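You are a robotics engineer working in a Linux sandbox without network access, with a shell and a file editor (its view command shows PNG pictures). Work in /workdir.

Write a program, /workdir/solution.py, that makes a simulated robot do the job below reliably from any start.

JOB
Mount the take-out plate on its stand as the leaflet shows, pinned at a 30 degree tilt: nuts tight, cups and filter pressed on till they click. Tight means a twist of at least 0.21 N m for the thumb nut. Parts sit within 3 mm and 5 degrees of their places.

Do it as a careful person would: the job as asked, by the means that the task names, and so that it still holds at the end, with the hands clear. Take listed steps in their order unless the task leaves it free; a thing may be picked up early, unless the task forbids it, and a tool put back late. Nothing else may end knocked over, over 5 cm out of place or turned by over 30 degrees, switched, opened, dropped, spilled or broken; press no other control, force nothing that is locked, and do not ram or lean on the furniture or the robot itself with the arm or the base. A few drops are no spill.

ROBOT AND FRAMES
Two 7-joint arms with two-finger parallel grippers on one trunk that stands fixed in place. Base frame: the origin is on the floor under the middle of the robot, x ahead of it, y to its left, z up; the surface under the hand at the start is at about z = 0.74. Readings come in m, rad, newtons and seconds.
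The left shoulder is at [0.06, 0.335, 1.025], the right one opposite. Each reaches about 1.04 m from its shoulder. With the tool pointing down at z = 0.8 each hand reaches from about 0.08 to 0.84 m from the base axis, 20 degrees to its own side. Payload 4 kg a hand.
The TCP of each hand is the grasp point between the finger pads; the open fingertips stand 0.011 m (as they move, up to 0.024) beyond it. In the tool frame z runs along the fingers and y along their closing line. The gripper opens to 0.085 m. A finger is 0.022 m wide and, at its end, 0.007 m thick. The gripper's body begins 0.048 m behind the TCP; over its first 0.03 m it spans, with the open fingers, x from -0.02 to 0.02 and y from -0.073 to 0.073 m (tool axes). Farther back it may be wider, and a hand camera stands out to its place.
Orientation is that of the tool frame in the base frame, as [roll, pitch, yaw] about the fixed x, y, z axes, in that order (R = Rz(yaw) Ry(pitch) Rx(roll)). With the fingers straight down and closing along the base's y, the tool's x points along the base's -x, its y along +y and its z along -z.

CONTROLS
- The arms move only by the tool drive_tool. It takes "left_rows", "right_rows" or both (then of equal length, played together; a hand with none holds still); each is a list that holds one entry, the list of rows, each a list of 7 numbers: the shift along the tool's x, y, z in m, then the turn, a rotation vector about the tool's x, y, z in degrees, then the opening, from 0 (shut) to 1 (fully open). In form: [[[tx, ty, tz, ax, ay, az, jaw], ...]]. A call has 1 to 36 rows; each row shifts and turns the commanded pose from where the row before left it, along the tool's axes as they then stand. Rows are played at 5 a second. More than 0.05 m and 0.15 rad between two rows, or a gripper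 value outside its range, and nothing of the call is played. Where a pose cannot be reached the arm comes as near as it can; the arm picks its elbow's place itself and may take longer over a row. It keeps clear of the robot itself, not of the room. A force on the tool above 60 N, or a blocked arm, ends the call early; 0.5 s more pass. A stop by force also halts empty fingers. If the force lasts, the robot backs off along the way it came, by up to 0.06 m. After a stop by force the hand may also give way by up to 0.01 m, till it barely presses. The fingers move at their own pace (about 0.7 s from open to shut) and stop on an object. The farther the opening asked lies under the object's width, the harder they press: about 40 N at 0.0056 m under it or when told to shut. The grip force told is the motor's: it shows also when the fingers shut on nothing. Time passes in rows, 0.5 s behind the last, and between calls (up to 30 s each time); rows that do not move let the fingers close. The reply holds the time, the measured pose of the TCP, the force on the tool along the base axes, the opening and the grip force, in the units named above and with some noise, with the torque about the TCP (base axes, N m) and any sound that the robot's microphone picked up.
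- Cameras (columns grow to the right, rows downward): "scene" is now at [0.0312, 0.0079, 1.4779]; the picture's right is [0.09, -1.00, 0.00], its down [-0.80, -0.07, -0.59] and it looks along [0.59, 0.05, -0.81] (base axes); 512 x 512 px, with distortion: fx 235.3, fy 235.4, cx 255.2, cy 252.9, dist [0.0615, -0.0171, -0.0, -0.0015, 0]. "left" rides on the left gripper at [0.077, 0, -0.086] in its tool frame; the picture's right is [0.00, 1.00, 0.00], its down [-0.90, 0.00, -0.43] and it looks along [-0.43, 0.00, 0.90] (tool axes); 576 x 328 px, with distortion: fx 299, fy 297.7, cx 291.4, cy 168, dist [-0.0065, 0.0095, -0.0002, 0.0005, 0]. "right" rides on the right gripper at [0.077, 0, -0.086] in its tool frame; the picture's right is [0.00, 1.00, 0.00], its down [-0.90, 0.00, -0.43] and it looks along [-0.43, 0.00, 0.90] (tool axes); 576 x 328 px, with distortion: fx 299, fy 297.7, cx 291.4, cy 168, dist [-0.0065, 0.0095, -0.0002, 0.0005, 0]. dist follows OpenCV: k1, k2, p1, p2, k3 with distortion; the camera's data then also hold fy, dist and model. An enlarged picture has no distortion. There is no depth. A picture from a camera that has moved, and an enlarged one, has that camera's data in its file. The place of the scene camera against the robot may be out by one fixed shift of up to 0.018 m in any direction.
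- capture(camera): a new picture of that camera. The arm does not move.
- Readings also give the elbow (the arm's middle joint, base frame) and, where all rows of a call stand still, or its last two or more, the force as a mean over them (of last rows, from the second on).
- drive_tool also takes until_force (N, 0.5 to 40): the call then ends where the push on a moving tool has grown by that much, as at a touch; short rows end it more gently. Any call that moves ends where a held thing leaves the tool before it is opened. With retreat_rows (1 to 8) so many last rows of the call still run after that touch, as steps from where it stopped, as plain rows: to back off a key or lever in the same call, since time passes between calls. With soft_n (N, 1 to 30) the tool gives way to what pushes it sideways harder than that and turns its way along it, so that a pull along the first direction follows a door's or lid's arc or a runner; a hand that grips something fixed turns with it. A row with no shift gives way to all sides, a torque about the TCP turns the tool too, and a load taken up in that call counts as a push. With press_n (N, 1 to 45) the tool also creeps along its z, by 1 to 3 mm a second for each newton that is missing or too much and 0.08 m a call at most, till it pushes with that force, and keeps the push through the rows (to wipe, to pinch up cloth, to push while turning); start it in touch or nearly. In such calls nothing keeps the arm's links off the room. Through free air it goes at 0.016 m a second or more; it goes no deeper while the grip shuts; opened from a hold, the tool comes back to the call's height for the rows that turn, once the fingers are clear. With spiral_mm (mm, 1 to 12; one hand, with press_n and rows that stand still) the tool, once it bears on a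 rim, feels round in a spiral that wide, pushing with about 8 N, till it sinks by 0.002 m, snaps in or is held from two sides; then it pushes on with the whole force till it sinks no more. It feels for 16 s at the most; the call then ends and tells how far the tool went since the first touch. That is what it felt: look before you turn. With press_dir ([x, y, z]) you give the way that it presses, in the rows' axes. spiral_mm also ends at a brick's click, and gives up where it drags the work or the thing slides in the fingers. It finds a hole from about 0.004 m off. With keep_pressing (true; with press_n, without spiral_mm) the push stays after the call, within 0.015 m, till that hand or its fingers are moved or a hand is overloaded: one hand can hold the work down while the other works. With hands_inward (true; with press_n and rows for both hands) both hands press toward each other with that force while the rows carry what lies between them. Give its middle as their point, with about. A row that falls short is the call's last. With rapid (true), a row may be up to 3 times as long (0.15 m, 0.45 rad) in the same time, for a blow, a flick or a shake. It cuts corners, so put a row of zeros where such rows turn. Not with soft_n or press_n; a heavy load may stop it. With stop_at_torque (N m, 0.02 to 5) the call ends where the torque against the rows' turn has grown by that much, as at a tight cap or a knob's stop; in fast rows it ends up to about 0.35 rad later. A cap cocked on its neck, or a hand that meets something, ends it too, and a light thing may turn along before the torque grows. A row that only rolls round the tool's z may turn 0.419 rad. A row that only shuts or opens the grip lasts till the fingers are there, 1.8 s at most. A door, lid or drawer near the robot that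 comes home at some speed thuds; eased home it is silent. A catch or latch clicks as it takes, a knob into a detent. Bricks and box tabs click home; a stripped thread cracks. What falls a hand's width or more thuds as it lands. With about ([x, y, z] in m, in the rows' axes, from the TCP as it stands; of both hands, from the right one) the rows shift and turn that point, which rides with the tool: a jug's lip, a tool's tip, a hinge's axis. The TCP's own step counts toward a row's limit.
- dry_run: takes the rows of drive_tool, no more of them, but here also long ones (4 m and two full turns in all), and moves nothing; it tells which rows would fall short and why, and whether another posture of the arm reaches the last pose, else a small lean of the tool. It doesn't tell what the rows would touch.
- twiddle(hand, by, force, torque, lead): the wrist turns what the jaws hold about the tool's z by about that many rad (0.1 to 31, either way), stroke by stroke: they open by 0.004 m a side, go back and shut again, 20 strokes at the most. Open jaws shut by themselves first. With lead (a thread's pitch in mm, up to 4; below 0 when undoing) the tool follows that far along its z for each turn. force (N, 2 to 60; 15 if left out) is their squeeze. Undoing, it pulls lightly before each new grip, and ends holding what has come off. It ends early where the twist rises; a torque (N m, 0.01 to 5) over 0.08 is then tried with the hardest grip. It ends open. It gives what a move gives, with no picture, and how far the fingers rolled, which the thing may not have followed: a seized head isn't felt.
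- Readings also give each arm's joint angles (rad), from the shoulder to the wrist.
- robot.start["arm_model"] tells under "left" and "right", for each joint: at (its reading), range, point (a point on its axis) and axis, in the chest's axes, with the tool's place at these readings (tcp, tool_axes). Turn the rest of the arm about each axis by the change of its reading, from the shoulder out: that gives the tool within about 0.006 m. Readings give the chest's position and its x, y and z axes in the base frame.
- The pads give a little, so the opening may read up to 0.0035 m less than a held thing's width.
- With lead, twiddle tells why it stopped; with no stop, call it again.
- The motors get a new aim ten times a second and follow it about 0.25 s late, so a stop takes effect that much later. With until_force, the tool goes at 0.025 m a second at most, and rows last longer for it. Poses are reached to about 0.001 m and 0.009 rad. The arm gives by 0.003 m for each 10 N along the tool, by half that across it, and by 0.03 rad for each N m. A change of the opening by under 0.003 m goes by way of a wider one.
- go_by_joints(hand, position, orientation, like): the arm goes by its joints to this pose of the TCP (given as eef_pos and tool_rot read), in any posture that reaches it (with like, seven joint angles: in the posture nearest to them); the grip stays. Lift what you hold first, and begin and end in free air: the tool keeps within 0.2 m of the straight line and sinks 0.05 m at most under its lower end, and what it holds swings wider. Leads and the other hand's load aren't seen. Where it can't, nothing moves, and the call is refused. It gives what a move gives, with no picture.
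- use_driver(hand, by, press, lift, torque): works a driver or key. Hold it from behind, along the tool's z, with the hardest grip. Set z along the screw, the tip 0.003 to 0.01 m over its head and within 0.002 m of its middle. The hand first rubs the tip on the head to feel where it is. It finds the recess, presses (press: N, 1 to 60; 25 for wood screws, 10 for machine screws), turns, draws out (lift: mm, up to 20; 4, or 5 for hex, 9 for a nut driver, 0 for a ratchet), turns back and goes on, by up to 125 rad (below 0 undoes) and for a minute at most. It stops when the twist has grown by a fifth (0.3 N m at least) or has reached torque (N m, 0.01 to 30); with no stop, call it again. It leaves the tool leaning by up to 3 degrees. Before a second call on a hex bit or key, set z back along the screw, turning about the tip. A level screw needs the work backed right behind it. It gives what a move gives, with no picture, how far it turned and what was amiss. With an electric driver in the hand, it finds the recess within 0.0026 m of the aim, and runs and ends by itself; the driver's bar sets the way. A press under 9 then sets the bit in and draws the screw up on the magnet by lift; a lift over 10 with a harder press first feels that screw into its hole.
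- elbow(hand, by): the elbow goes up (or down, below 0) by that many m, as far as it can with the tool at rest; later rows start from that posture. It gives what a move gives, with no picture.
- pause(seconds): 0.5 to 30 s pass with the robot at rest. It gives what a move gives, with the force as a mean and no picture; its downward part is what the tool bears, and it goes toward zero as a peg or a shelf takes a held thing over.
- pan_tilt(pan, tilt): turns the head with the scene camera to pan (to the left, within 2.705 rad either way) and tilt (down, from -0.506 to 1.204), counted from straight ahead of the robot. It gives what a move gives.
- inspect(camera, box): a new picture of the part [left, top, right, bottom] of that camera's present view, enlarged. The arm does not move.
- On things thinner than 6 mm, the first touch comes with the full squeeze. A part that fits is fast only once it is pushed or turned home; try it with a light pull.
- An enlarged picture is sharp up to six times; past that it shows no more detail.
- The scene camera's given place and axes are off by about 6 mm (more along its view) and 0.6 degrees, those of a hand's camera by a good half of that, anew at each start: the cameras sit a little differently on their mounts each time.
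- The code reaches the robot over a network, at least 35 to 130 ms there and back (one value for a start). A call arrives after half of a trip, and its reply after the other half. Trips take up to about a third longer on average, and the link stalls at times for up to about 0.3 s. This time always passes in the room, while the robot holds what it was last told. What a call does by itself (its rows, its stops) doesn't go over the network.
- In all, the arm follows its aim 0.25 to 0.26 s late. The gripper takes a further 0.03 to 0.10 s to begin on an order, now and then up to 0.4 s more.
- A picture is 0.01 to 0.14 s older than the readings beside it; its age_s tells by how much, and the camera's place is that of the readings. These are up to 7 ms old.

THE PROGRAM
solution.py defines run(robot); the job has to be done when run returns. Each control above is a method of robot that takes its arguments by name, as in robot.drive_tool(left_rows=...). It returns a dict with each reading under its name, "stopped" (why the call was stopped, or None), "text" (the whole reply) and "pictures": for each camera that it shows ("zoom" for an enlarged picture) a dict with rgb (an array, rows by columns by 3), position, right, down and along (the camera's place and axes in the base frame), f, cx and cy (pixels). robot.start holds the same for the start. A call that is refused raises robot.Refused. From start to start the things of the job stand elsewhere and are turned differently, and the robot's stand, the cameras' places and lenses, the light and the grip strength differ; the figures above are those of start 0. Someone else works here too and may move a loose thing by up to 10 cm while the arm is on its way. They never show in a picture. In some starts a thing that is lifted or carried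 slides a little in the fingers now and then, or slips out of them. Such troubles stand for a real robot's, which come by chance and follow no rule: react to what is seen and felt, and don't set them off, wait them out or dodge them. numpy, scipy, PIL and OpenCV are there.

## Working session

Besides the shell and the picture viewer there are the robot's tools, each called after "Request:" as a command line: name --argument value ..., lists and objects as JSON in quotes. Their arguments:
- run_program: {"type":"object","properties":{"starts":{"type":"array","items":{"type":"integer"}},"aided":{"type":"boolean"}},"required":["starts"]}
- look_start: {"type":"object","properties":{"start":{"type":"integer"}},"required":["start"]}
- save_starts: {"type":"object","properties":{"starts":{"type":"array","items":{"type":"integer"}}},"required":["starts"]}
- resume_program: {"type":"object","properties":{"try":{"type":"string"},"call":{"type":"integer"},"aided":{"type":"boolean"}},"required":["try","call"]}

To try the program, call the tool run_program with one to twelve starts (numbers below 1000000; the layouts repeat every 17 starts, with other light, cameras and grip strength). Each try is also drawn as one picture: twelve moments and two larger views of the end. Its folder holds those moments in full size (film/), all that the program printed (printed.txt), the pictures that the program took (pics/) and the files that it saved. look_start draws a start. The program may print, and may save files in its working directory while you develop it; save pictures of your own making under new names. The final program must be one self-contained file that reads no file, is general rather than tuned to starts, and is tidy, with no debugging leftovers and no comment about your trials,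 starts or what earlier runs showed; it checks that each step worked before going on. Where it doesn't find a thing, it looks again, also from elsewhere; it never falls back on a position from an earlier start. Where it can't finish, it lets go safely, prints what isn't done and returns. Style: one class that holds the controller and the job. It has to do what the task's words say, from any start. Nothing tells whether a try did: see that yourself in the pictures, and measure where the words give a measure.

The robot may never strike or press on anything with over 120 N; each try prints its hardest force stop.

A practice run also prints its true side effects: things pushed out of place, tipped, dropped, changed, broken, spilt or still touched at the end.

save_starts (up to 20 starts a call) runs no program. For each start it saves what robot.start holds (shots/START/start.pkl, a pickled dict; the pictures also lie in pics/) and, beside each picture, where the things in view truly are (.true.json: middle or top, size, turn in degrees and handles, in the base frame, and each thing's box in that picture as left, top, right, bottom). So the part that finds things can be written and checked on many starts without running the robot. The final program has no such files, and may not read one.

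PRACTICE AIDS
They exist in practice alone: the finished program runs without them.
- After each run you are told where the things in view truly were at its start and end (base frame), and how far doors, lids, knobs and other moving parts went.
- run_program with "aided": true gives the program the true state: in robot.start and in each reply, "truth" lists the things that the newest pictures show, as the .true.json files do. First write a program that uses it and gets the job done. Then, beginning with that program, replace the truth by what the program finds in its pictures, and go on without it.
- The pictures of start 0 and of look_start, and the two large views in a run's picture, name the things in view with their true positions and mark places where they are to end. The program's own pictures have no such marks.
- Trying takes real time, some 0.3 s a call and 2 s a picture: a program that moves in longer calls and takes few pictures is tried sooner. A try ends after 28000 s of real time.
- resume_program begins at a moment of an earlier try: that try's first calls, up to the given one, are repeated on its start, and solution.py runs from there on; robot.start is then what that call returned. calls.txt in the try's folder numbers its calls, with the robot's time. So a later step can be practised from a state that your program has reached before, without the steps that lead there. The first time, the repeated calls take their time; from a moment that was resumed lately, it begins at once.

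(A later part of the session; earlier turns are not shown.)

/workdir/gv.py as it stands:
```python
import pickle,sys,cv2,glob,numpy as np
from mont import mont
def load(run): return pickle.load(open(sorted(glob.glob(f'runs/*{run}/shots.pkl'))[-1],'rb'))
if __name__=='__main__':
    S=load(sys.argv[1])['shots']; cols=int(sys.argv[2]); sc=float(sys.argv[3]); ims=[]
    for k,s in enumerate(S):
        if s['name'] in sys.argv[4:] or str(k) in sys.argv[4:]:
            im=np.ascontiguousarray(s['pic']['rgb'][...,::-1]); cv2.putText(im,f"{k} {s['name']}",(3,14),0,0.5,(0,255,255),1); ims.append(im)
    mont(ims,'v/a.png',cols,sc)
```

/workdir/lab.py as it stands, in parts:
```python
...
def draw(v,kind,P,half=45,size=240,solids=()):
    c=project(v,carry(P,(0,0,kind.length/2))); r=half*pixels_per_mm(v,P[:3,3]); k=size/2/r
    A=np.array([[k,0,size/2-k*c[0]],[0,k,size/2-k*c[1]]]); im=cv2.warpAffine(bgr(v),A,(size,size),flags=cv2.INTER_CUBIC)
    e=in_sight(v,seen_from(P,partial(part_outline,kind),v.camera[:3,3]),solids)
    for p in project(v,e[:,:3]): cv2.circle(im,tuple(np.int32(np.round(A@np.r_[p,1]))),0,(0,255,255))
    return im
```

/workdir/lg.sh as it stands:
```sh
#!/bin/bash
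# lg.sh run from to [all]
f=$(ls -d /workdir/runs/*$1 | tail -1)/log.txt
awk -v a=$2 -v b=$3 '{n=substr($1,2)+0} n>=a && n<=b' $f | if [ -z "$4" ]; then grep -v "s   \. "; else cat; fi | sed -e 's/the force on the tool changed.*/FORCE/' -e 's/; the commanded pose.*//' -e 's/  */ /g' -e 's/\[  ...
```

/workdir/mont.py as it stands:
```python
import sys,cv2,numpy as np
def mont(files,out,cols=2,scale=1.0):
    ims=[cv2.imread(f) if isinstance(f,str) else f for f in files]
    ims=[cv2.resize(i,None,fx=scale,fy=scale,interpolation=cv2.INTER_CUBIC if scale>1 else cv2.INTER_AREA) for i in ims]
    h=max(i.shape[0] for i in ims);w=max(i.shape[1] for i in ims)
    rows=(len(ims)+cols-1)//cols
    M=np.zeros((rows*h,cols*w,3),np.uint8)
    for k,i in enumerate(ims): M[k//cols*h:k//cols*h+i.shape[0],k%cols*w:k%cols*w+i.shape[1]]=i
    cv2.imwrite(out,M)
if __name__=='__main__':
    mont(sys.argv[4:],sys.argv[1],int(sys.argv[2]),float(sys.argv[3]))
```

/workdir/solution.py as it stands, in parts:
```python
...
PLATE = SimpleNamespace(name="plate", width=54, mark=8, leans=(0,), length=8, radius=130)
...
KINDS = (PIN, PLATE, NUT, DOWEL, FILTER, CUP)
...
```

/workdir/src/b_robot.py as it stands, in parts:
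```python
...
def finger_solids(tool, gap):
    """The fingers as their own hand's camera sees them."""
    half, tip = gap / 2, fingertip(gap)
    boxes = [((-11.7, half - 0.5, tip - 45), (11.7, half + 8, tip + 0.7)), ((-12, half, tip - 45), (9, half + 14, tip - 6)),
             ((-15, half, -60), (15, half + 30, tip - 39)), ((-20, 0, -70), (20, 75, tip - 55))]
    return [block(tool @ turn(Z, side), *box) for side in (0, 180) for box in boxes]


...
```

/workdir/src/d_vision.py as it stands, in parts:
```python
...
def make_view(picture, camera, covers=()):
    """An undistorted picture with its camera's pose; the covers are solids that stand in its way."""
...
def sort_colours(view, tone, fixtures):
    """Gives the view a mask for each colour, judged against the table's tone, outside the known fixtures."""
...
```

```bash
cd /workdir; grep -h "examine plate" runs/013_start0/log.txt | cut -c1-130 | head -5; grep -B5 "held thing left the tool; the commanded pose is now the measured one)$" runs/013_start11/log.txt | sed -e 's/  */ /g' | cut -c1-170;  grep -B10 "did not go home" runs/013_start11/log.txt | sed -e 's/  */ /g' | cut -c1-170; grep -h "examine dowel\|again dowel" runs/013_start11/log.txt | sed -e 's/  */ /g' | cut -c1-150 | sed -n 3,14p
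```

```text
#138 285s examine plate S [-109.2  374.1   23.1] tilt 0.4 score 1.19  err [-0.4 -0.8 -0.9] truetilt 0 
#164 379s . drive l [494.9 302.3 806.7] F [0. 0.1 0.4] gap 63.7 
#165 382s . drive l [496.1 301.1 771.9] F [ 0.2 0. -0.8] gap 63.7 {'until_force': 6} 
#166 383s . drive l [495.9 301. 772. ] F [ 0.5 0. -0.7] gap 54.2 
#167 386s . drive l [494.8 302. 841.7] F [ 0.9 0.4 -4.7] gap 54.2 
#168 388s . drive l [458.8 302.8 997. ] F [ 0. -0.2 0.5] gap 0.0 ['stopped in row 8 (left hand): the held thing left the tool; the commanded pose is now the measured one'
#168 388s SETBACK the arm did not arrive (stopped in row 8 (left hand): the held thing left the tool; the commanded pose is now the measured one)
--
#291 977s . drive r [454.2 -85.8 821.2] F [ 0.1 0.9 -0.7] gap 23.7 
#292 979s . drive r [456.1 -84.8 786.4] F [-0.5 0.6 0.2] gap 23.7 {'until_force': 6} 
#293 980s . drive r [456.1 -84.8 786.6] F [0.4 0.1 0.6] gap 13.9 
#294 982s . drive r [454.3 -86.5 857.1] F [ 0.4 -0.5 -0.2] gap 11.2 
#295 983s . drive r [456.2 -85.3 856.4] F [ 0.1 0.2 -0.4] gap 0.0 ['stopped in row 2 (right hand): the held thing left the tool; the commanded pose is now the measured on
#295 983s SETBACK the arm did not arrive (stopped in row 2 (right hand): the held thing left the tool; the commanded pose is now the measured one)
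#266 918s . drive r [553.5 73.2 916.1] F [ 1. 1. -0.6] gap 13.8 
#267 919s . go_by r [552.3 73.4 916.3] F [-1.1 0.4 -0.5] gap 13.8 
#268 919s hold dowel S [-33.8 73.4 152.1] tilt 30.4 score 0.62 moved [-0.2 -0.2 0. 0.3 0.1 -0. ] err [ 0. -0.5 0.6] truetilt 30 priorerr [ 0.3 -0.3 0.6] 
#269 920s . drive r [573.1 73.2 881.5] F [ 0.3 0.4 -0.7] gap 13.8 
#270 923s . drive r [580.5 73.4 868.9] F [-0.6 -0.5 -0.1] gap 13.8 {'until_force': 5} ['stopped in row 11 (right hand): the force on the tool changed by as much as was as
#270 923s in [ 0.3 -0.2 -8.2 -0.1 0.1 -0.1] 
#271 925s . drive r [580.4 73.2 868.9] F [-1.8 -0.5 1.1] gap 13.8 {'until_force': 14} ['stopped in row 5 (right hand): the force on the tool changed by as much as was ask
#271 925s in [ 0.2 -0. -8.2 -0.2 0.1 -0.2] 
#272 942s . drive r [583.3 76.9 865. ] F [0. 2.2 7.8] gap 13.6 {'press_n': 12, 'spiral_mm': 4} ['the right tool went since the first touch: [0.0027, 0.0036, -0.004]']
#272 942s in [ 1.7 -3.4 -3.4 -5. -0.9 -1. ] 
#272 942s SETBACK the left dowel did not go home
#287 967s examine dowel S [-144.9 -85.7 17.7] tilt 0.1 score 0.96 err [-0.6 0.1 0. ] truetilt 0 
#290 975s again dowel S [-144.6 -85.5 17.7] tilt 0.1 score 1.06 moved [ 0.2 0.2 -0. -0. -0. 0. ] err [-0.3 0.3 0. ] truetilt 0 priorerr [-0.6 0.1 0. ]
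#303 996s examine dowel S [-123.9 322.1 43.4] tilt 90.0 score 0.30 err [ 36.5 413.9 35.7] truetilt 90 
#309 1012s examine dowel S [-136. 368. 23.6] tilt 0.0 score 0.06 err [ 24.3 459.8 15.8] truetilt 90 
#316 1028s examine dowel S [ -18.6 -412.9 17.6] tilt 0.3 score 0.82 err [-0.6 0.1 0. ] truetilt 0 
#319 1036s again dowel S [ -17.7 -412.8 17.6] tilt 0.3 score 0.95 moved [ 0.9 0.2 -0. -0. 0. -0. ] err [0.3 0.3 0. ] truetilt 0 priorerr [-0.6 0.1 0. 
#340 1076s examine dowel S [-116.2 225.8 -1.8] tilt 0.1 score 0.35 err [-114.5 152.6 -99.5] truetilt 31 
#351 1094s examine dowel S [-164.2 395.9 33.6] tilt 0.1 score 0.12 err [-163. 322.7 -64.2] truetilt 31 
#372 1139s examine dowel S [-158.3 396. 37.9] tilt 14.5 score 0.46 err [-157.1 322.8 -59.8] truetilt 31 
#379 1151s examine dowel S [-111.4 225. 7.7] tilt 90.0 score 0.40 err [-109.8 151.9 -90. ] truetilt 31 
#385 1159s examine dowel S [-120.7 423.3 7.7] tilt 90.0 score 0.46 err [-119.6 350.1 -90. ] truetilt 31 
#394 1178s examine dowel S [-173.5 408.3 12.1] tilt 90.0 score 0.55 err [-172.2 335. -85.6] truetilt 31 
```

```bash
cd /workdir; cat > rec.py <<'E'
from lab import *
KN={k.name:k for k in KINDS}
def recs(run):
    f=open(sorted(glob.glob(f'runs/*{run}/rec.pkl'))[-1],'rb')
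    while True:
        try: yield pickle.load(f)
        except Exception: return
def rv(raw,fix=None):
    p=dict(raw['pic']); p['rgb']=cv2.imdecode(p['png'],1); v=make_view(p,raw['camera'],finger_solids(raw['tool'],raw['gap'])); v.raw=raw
    if raw['tone'] is not None: sort_colours(v,raw['tone'],fix[1:] if fix else [])
    return v
if __name__=='__main__':
    # rec.py run tag kind [n from] [n to]
    ims=[]; a=sys.argv; lo=int(a[4]) if len(a)>4 else 0; hi=int(a[5]) if len(a)>5 else 1e9
    for run in a[1].split(','):
      for r in recs(run):
        if r['tag'] in a[2].split(',') and (a[3]=='all' or r['kind'].split()[-1] in a[3].split(',')) and lo<=r['views'][-1]['n']<=hi:
            for raw in r['views']:
                k=KN[r['kind']]; im=draw(rv(raw),k,r['pose'],140 if k is PLATE else 32,200); cv2.putText(im,f"{raw['n']} {r['tag']} {r['score']:.2f}",(3,12),0,0.4,(0,255,0),1); ims.append(im)
    mont(ims[:24],'v/a.png',6)
E
python rec.py 013_start11 examine,again dowel 400 640; ./lg.sh 013_start11 400 900 | grep -B2 "again dowel" | head -12; ls runs/013_start0/pics | head -40 | tr '\n' ' '
```

```text
#658 1764s examine dowel S [-119.5 423.7 7.7] tilt 90.0 score 0.78 err [-118.3 350.5 -90.] truetilt 31 
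#658 1764s plan left rest [-110. 550. 0.] up 1 [inf inf inf 10.4] lean 60 part in tool [-14.5 0. 33.5]
#661 1773s again dowel S [-117.9 422.2 7.7] tilt 90.0 score 0.29 moved [-0. -4.6 1.2 -9.1 0. -0.] err [-116.7 349.1 -90.] truetilt 31 priorerr [-118.3 350.5 -90.] 
--
#690 1834s examine dowel S [-162. -92.3 7.7] tilt 90.0 score 0.81 err [-0.7 -0.5 0.] truetilt 90 
#690 1834s plan left rest [-140. -230. 0.] up 1 [inf inf 18.8 10.7] lean 60 part in tool [-14.5 0. 33.5]
#693 1842s again dowel S [-162.4 -91.7 7.7] tilt 90.0 score 0.46 moved [0. -0.7 0.2 -0.2 -0. 0.] err [-1.1 0. -0.] truetilt 90 priorerr [-0.7 -0.5 0.] 
--
#786 2060s examine dowel S [-161.7 -91.8 7.7] tilt 90.0 score 0.74 err [-0.4 -0. 0.] truetilt 90 
#786 2060s plan left rest [-50. -290. 0.] up 1 [inf inf 20. 13.4] lean 60 part in tool [-14.5 -0. 33.5]
#789 2070s again dowel S [-162.5 -92. 7.7] tilt 90.0 score 0.46 moved [0. -0.1 0.8 0. -0. -0.] err [-1.2 -0.2 0.] truetilt 90 priorerr [-0.4 -0. 0.] 
--
000_left.json 000_left.png 000_right.json 000_right.png 000_scene.json 000_scene.png 005_scene.json 005_scene.png 009_right.json 009_right.png 012_right.json 012_right.png 015_right.json 015_right.png 017_right.json 017_right.png 025_left.json 025_left.png 028_left.json 028_left.png 031_left.json 031_left.png 034_left.json 034_left.png 048_left.json 048_left.png 051_left.json 051_left.png 053_left.json 053_left.png 056_left.json 056_left.png 070_left.json 070_left.png 073_left.json 073_left.png 075_left.json 075_left.png 076_zoom.json 076_zoom.png 
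```

View /workdir/v/a.png

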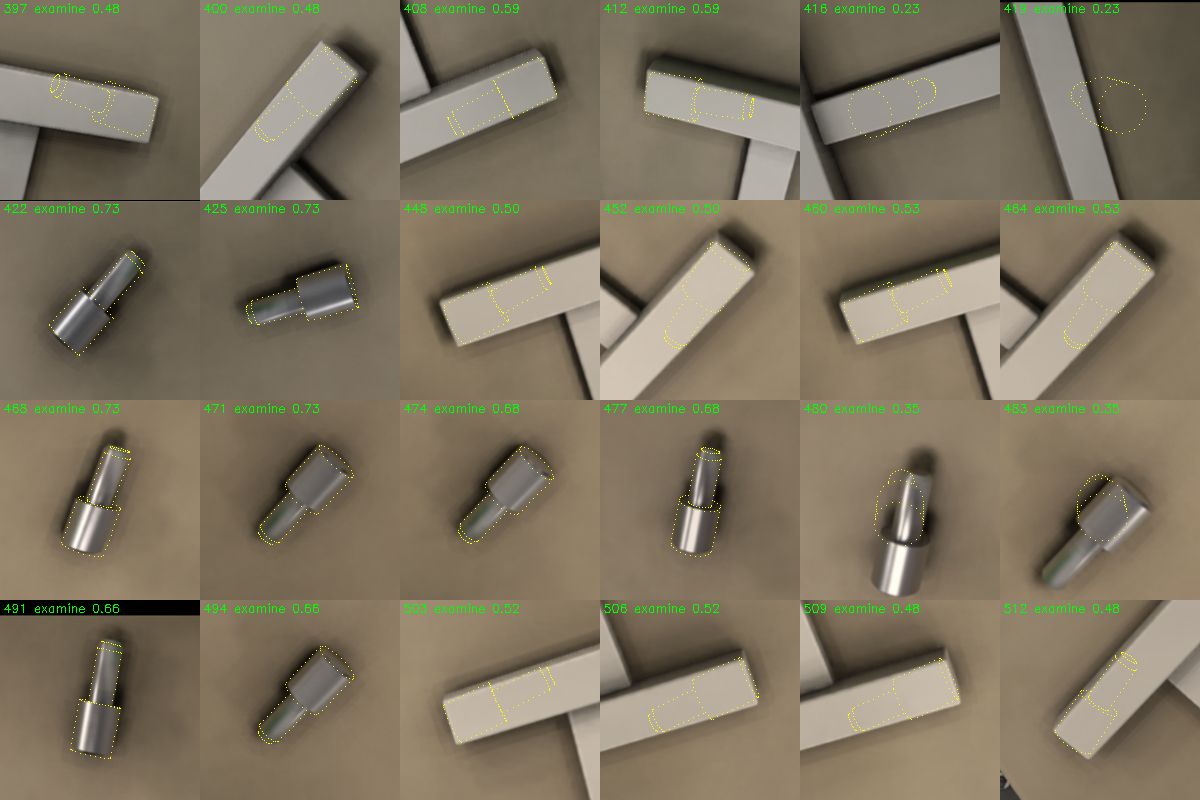

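```bash
cd /workdir && ls && wc -l src/* && cat src/a_geometry.py src/b_robot.py
```

```text
ba.py
dev.py
devlib.py
e1.py
e2.py
e3.py
e4.py
e5.py
e6.py
ed.py
fit_parts.py
fit_stand.py
fit_stand2.py
gather.py
gv.py
lab.py
leaflets.pkl
lg.sh
mk.sh
mont.py
mounts.pkl
mounts_ref.pkl
parts_look.pkl
parts_zoom.pkl
pics
rec.py
runs
sh.py
shots
solution.py
src
standpar.pkl
start0
t_cal.py
t_cal2.py
t_col.py
t_kin.py
t_leaf.py
t_leaf2.py
t_mod.py
t_ov.py
t_part.py
t_part2.py
t_plan.py
t_prof.py
t_show.py
t_tone.py
t_x.py
tri.py
truths.py
v
  122 src/a_geometry.py
  113 src/b_robot.py
   95 src/c_things.py
  418 src/d_vision.py
  212 src/e_motion.py
  166 src/f_looking.py
  171 src/g_handling.py
   90 src/h_job.py
 1387 total
"""Mounts the take-out plate on its stand, pinned at 30 degrees, in the leaflet's order.

Lengths are in mm, angles in degrees (joint angles in rad), poses are 4 x 4 matrices.
The stand's frame lies on the table under the pivot: x away from the robot, y to its left.
A part's frame lies at the end that goes in first, with z along the part.
"""
import contextlib
import heapq
import itertools
import re
from functools import partial
from types import SimpleNamespace

import cv2
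import numpy as np
from numpy.linalg import inv, norm
from scipy.spatial.transform import Rotation

X, Y, Z = 0, 1, 2
HANDS = ("left", "right")
UP = np.array([0.0, 0.0, 1.0])


# ---------------------------------------------------------------- poses and solids

def unit(v):
    return v / np.maximum(norm(v, axis=-1, keepdims=True), 1e-9)


def shift(x=0.0, y=0.0, z=0.0):
    offset = np.stack(np.broadcast_arrays(x, y, z), -1)
    pose = np.tile(np.eye(4), offset.shape[:-1] + (1, 1))
    pose[..., :3, 3] = offset
    return pose


def turn(axis, degrees):
    angle = np.radians(degrees)
    pose = np.tile(np.eye(4), np.shape(angle) + (1, 1))
    i, j = (axis + 1) % 3, (axis + 2) % 3
    pose[..., i, i] = pose[..., j, j] = np.cos(angle)
    pose[..., j, i], pose[..., i, j] = np.sin(angle), -np.sin(angle)
    return pose


def placed(position, rotation):
    pose = shift(*position)
    pose[:3, :3] = rotation.as_matrix()
    return pose


def pointing(position, axis):
    """A pose with its z along the axis and its y level."""
    axis = unit(np.asarray(axis, float))
    azimuth, slope = np.degrees([np.arctan2(axis[Y], axis[X]), np.arccos(np.clip(axis[Z], -1, 1))])
    return shift(*position) @ turn(Z, azimuth) @ turn(Y, slope)


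def from_step(step):
    """The pose for a shift and a rotation vector in rad."""
    return placed(step[:3], Rotation.from_rotvec(step[3:]))


def to_step(pose):
    return np.r_[pose[:3, 3], Rotation.from_matrix(pose[:3, :3]).as_rotvec()]


def carry(pose, points):
    """Points (n x 3, or one) of a pose's frame, in the frame that the pose is given in."""
    points = np.asarray(points, float)
    moved = np.atleast_2d(points) @ np.swapaxes(pose[..., :3, :3], -1, -2) + pose[..., None, :3, 3]
    return moved[..., 0, :] if points.ndim == 1 else moved


def angle_between(a, b):
    return np.degrees(np.arccos(np.clip((unit(a) * unit(b)).sum(-1), -1, 1)))


def grid(*values):
    """All combinations of the values, one column for each."""
    return np.array(list(itertools.product(*values)), float)


def block(pose, low, high, rounding=0.0):
    """A box whose upright edges are rounded."""
    low, high = np.array(low, float), np.array(high, float)
    return SimpleNamespace(pose=pose @ shift(*(low + high) / 2), half=abs(high - low) / 2, rounding=rounding)


def drum(pose, radius, bottom, top):
    return block(pose, (-radius, -radius, bottom), (radius, radius, top), radius)


def distance(points, solids):
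    """How far each point is from the nearest solid; below zero inside."""
    flat = points.reshape(-1, 3).astype(np.float32)
    least = np.full(len(flat), 1e4, np.float32)
    for solid in solids:
        pose, (a, b, c) = solid.pose.astype(np.float32), solid.half.astype(np.float32)
        x, y, z = abs(pose[:3, :3].T @ (flat - pose[:3, 3]).T)
        side = outside(x - a + solid.rounding, y - b + solid.rounding) - solid.rounding
        least = np.minimum(least, outside(side, z - c))
    return least.reshape(points.shape[:-1])


def outside(a, b):
    return np.sqrt(np.maximum(a, 0) ** 2 + np.maximum(b, 0) ** 2) + np.minimum(np.maximum(a, b), 0)


def hidden(points, eyes, solids):
    """Whether a solid, taken as a box, lies between each point and its eye."""
    covered = np.zeros(np.broadcast_shapes(np.shape(points), np.shape(eyes))[:-1], bool)
    for solid in solids:
        start = carry(inv(solid.pose), points)
        ray = carry(inv(solid.pose), eyes) - start + 1e-9
        half = solid.half - 1
        first, second = (-half - start) / ray, (half - start) / ray
        enters, leaves = np.minimum(first, second).max(-1), np.maximum(first, second).min(-1)
        covered |= (enters < leaves) & (leaves > 0) & (enters < 1)
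    return covered


# ---------------------------------------------------------------- the robot's body

FULL_GAP = 85.0
CAMERA_MOUNT = shift(77, 0, -86) @ turn(Z, 90) @ turn(X, -25.5)
HEAD_POLE = drum(np.eye(4), 70, 0, 1600)
SWIVELS = np.radians(np.arange(-75, 76, 15))


def fingertip(gap):
    """How far the fingertips stand beyond the TCP."""
    return np.sqrt(57.5 ** 2 - (gap / 2 - 5.5) ** 2) - 33


def hand_balls(gap):
    """Balls (x, y, z, radius) that cover the fingers, the gripper, its camera and the wrist."""
    half, tip = gap / 2, fingertip(gap)
    finger = [(x, half + y, tip, 0) for x in (-11, 0, 11) for y in (0, 7)]
    finger += [(x, half + 3.5, tip - 4, 3.5) for x in (-8, 0, 8)]
    finger += [(x, half + 5.5, tip - z, 6) for x in (-6, 6) for z in (12, 21, 30, 39)]
    finger += [(x, half + 13, tip - 52, 14) for x in (-5, 5)]
    finger += list(np.linspace((0, half + 13, tip - 52, 16), (0, 44 + half / 5, -75, 22), 4)[1:])
    finger += [(0, 20, -72, 24), (58, 26, -155, 28)]
    body = [(0, 0, -110, 44), (0, 0, -145, 46), (79, 0, -99, 27), (50, 0, -115, 20), (-38, 0, -102, 25),
            (0, 0, -190, 50), (0, 0, -245, 52), (0, 0, -310, 70)]
    return np.vstack([finger, np.array(finger) * (1, -1, 1, 1), body])


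def finger_solids(tool, gap):
    """The fingers as their own hand's camera sees them."""
    half, tip = gap / 2, fingertip(gap)
    boxes = [((-11.7, half - 0.5, tip - 45), (11.7, half + 8, tip + 0.7)), ((-12, half, tip - 45), (9, half + 14, tip - 6)),
             ((-15, half, -60), (15, half + 30, tip - 39)), ((-20, 0, -70), (20, 75, tip - 55))]
    return [block(tool @ turn(Z, side), *box) for side in (0, 180) for box in boxes]


def make_arm(model, chest, tool):
    """An arm's chain of joints from the robot's own account of it."""
    points = carry(chest, 1000 * np.array(model["point"]))
    axes = unit(np.array(model["axis"]) @ chest[:3, :3].T)
    joints = [np.eye(4)] + [pointing(p, a) for p, a in zip(points, axes)] + [tool]
    spans = (np.diff([points[0], points[1], points[3], points[5], tool[:3, 3]], axis=0) * axes[::2]).sum(1)
    signs = np.ones(7)
    signs[::2] = np.sign(spans)
    chain = np.eye(4)
    for k, angle in enumerate(np.degrees(signs * model["at"])):
        chain = chain @ turn(Y if k % 2 else Z, angle)
    rest = inv(chain) @ tool
    return SimpleNamespace(links=[inv(a) @ b for a, b in zip(joints, joints[1:])], at=np.array(model["at"]),
                           limits=np.array(model["range"]).T, shoulder=points[0] + spans[0] * axes[0],
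                           lengths=abs(spans[1:]), signs=signs, roll=np.arctan2(rest[Y, X], rest[X, X]))


def joint_frames(arm, angles):
    """The poses of the seven joints and, last, of the tool."""
    frames = [np.eye(4)]
    for k in range(7):
        frames.append(frames[-1] @ arm.links[k] @ turn(Z, np.degrees(angles[..., k] - arm.at[k])))
    return np.stack(frames[1:] + [frames[-1] @ arm.links[7]])


def solve_joints(arm, pose, angles):
    """Joint angles near the given ones that bring the tool as near as they can to the pose."""
    for _ in range(15):
        frames = joint_frames(arm, angles)
        local = inv(frames[7]) @ frames[:7]
        jacobian = np.hstack([np.cross(local[:, :3, 3], local[:, :3, Z]), 300 * local[:, :3, Z]]).T
        miss = to_step(inv(frames[7]) @ pose) * (1, 1, 1, 300, 300, 300)
        step = jacobian.T @ np.linalg.solve(jacobian @ jacobian.T + 200 * np.eye(6), miss)
        angles = np.clip(angles + step / max(1, 4 * abs(step).max()), arm.limits[0] + 0.1, arm.limits[1] - 0.1)
    return angles


def postures(arm, poses, near, tie):
    """For each tool pose the easiest posture, tied so strongly to a near one, and its cost, infinite out of reach."""
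    upper, fore, hand = arm.lengths
    wrist = carry(poses, (0, 0, -hand)) - arm.shoulder
    span = norm(wrist, axis=1, keepdims=True)
    along = np.minimum((upper ** 2 + span ** 2 - fore ** 2) / (2 * span), upper)
    side = unit(np.cross(wrist, UP))
    bend = np.cos(SWIVELS)[:, None, None] * np.cross(side, unit(wrist)) + np.sin(SWIVELS)[:, None, None] * side
    elbow = along * unit(wrist) + np.sqrt(upper ** 2 - along ** 2) * bend
    chain, angles = np.eye(4), []
    for link in (unit(elbow), unit(wrist - elbow), poses[:, :3, Z], poses[:, :3, X]):
        x, y, z = np.moveaxis((link[..., None, :] @ chain[..., :3, :3])[..., 0, :], -1, 0)
        angles += [np.arctan2(y, x), np.arccos(np.clip(z, -1, 1))]
        chain = chain @ turn(Z, np.degrees(angles[-2])) @ turn(Y, np.degrees(angles[-1]))
    angles = np.stack(angles[:6] + [angles[6] - arm.roll], -1)
    for k in (1, 5):
        flipped = angles.copy()
        flipped[..., k] *= -1
        flipped[..., [k - 1, k + 1]] += np.pi
        angles = np.concatenate([angles, flipped])
    angles = (angles * arm.signs + np.pi) % (2 * np.pi) - np.pi
    room = np.minimum(angles - arm.limits[0], arm.limits[1] - angles)
    cost = (6 * (np.maximum(0.55 - room, 0) ** 2).sum(-1) + 0.6 * np.tile(SWIVELS, 4)[:, None] ** 2
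            + 3 * np.maximum(0.4 - abs(angles[..., 5]), 0) + 0.08 * (angles[..., [2, 4]] ** 2).sum(-1)
            + tie * norm((angles - near) * (1, 1, 1, 1, 1, 1, 0.5), axis=-1))
    cost[room.min(-1) < 0.15] = np.inf
    best, each = cost.argmin(0), np.arange(len(poses))
    return angles[best, each], cost[best, each]


def clearance(poses, balls, solids):
    """How far from the solids each ball is that rides with each pose."""
    return distance(carry(poses, balls[:, :3]), solids) - balls[:, 3]


def link_points(frames):
    """Points along the upper arm and the forearm."""
    shoulder, elbow, wrist = frames[[1, 3, 5]][..., :3, 3]
    return np.concatenate([np.linspace(shoulder, elbow, 6), np.linspace(elbow, wrist, 5)[1:]])
```

```bash
cd /workdir && cat src/c_things.py
```

```text
# ---------------------------------------------------------------- the things of the job

TABLE = 740.0
SUPPORTS = TABLE + np.array([0, 10])
TILT = 30.0
PIVOT = shift(z=95)
GREEN_BOXES = [((-80, -170, 0), (60, 170, 12)), ((-75, -156, 12), (35, -140, 115)), ((-35, 140, 12), (35, 156, 115))]
CRADLE_BOXES = [((-26, -138, -14), (26, 138, 0)), ((-68, -168, -8), (14, -158, 16)),
                ((-20, 126, 0), (20, 138, 18)), ((-20, -138, 0), (20, -126, 18))]
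BOLTS = shift(*grid((-62, 42), (-110, 110), (12,)).T)
LEVER = shift(0, 165, -4) @ turn(Y, 18)
KNOB, KNOB_WIDTH = ((80, 6), (87, 11.5), (111, 11.5), (118, 7.5)), 24.0
THREAD, PITCH, TIGHT = 8.0, 1.25, 0.3
LEAFLET_LEAN = turn(Y, 28)


def cradle_on(stand, tilt):
    """The middle of the cradle's top face."""
    return stand @ PIVOT @ turn(Y, -tilt) @ shift(z=-4)


def stand_solids(stand, tilt):
    """The stand with its cradle and studs; the lever comes last."""
    cradle = cradle_on(stand, tilt)
    return ([block(stand, *box) for box in GREEN_BOXES] + [block(cradle, *box) for box in CRADLE_BOXES]
            + [drum(cradle @ shift(y=y), 4, 0, 21) for y in (-42, 42)]
            + [drum(stand @ bolt, 5, 0, 5) for bolt in BOLTS]
            + [drum(cradle @ LEVER, 12.5, -12, 119)])


def round_kind(name, colour, profile, grip, width, mark, leans, bores=()):
    """A round part by its (height, radius) profile.

    It is gripped between two heights, with the tool leaning from its axis by one of the leans when it is fitted.
    Its colour shows most at the height of its mark.
    """
    return SimpleNamespace(name=name, colour=colour, profile=profile, grip=grip, width=width, mark=mark, leans=leans,
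                           bores=dict(bores), length=profile[-1][0], radius=max(r for _, r in profile))


PIN = round_kind("index pin", "red", ((0, 3), (2, 4), (25, 4), (25, 10.5), (51.5, 10.5), (53, 9)),
                 grip=(25, 53), width=20, mark=39, leans=(45, 60, 75, 90))
NUT = round_kind("thumb nut", "brass", ((0, 8), (5, 8), (5, 13.4), (16.4, 13.2)),
                 grip=(5, 16.4), width=28, mark=10, leans=(0,), bores={16.4: 4.2})
DOWEL = round_kind("dowel", "grey", ((0, 3), (2, 4), (18, 4), (18, 7), (34, 7)),
                   grip=(18, 34), width=14, mark=32, leans=(0, 15, 30))
FILTER = round_kind("filter", "blue", ((0, 11), (26, 11), (28, 9)),
                    grip=(2, 26), width=22, mark=14, leans=(0, 15, 30), bores={0: 4})
CUP = round_kind("cup", "black", ((0, 8), (9.3, 8), (12.5, 10.4), (16, 7.8), (19.5, 10.4), (21.9, 8.1), (27, 11.1)),
                 grip=(10, 27), width=20, mark=14, leans=(0, 15, 30))
PLATE = SimpleNamespace(name="plate", width=54, mark=8, leans=(0,), length=8, radius=130)
PLATE_RIM = np.array([(27, -58), (27, 58), (50, 86), (50, 119), (-50, 119), (-50, 86),
                      (-27, 58), (-27, -58), (-50, -86), (-50, -119), (50, -119), (50, -86)], float)
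NIPPLES = np.vstack([(0, 0, 12), grid((-35, 0, 35), (-103, 103), (12,))])
PLATE_BALLS = np.vstack([grid((-45, 0, 45), (-114, -88, 88, 114), (4,), (7,)), grid((-23, 23), (-55, 0, 55), (4,), (5,))])


def make_seat(kind, pose, stroke, name):
    """A part's place on the cradle; the part can first touch it a stroke away."""
    return SimpleNamespace(name=name, kind=kind, pose=pose, stroke=stroke)


SIDES = (("left", 1), ("right", -1))
SEATS = ([make_seat(PIN, shift(-55, -143, 4) @ turn(X, 90), 25, "index pin"), make_seat(PLATE, np.eye(4), 21, "plate")]
         + [make_seat(NUT, shift(0, 42 * y, 8), 13, f"{side} thumb nut") for side, y in SIDES]
         + [make_seat(DOWEL, shift(0, 73 * y, -10), 18, f"{side} dowel") for side, y in SIDES]
         + [make_seat(FILTER, shift(0, 0, 12), 10, "filter")]
         + [make_seat(CUP, shift(x, 103 * y, 12), 10, f"{row} {side} cup")
            for side, y in SIDES for row, x in (("middle", 0), ("rear", 35), ("front", -35))])
KINDS = (PIN, PLATE, NUT, DOWEL, FILTER, CUP)


def part_solids(kind, pose):
    if kind is PLATE:
        ends = [block(pose @ turn(Z, end), (-half, start, 0), (half, 119, 8))
                for end in (0, 180) for half, start in ((27, 0), (39, 64), (50, 78))]
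        return ends + [drum(pose @ shift(*p), r, -4, top) for p in NIPPLES for r, top in ((8, 0), (4, 10))]
    return [drum(pose, kind.profile[1][1], 0, kind.length), drum(pose, kind.radius, kind.grip[0], kind.length)]


def part_balls(kind, pose):
    balls = PLATE_BALLS if kind is PLATE else np.array([(0, 0, z, r) for z, r in kind.profile])
    return np.c_[carry(pose, balls[:, :3]), balls[:, 3]]


def holds(kind, leans):
    """Ways to hold a part: the tool's poses in its frame, how far they lean from its axis, and their costs."""
    lean, bite, aside = grid(np.unique(np.outer(leans, (-1, 1))), (4, 6, 8), range(-8, 9, 4)).T
    costs = (8 - bite) / 3 + abs(aside) / np.where(lean == 0, 0.1, 6) + abs(lean) / (15 if max(leans) < 45 else 90)
    middle = shift(z=9) @ turn(Z, 90) if kind is PLATE else shift(z=np.mean(kind.grip))
    poses = middle @ turn(Y, 180 - lean) @ shift(aside, 0, bite - fingertip(kind.width))
    keep = costs < (0.1 if kind is PLATE else 9)
    return SimpleNamespace(poses=poses[keep], leans=lean[keep], costs=costs[keep])
```

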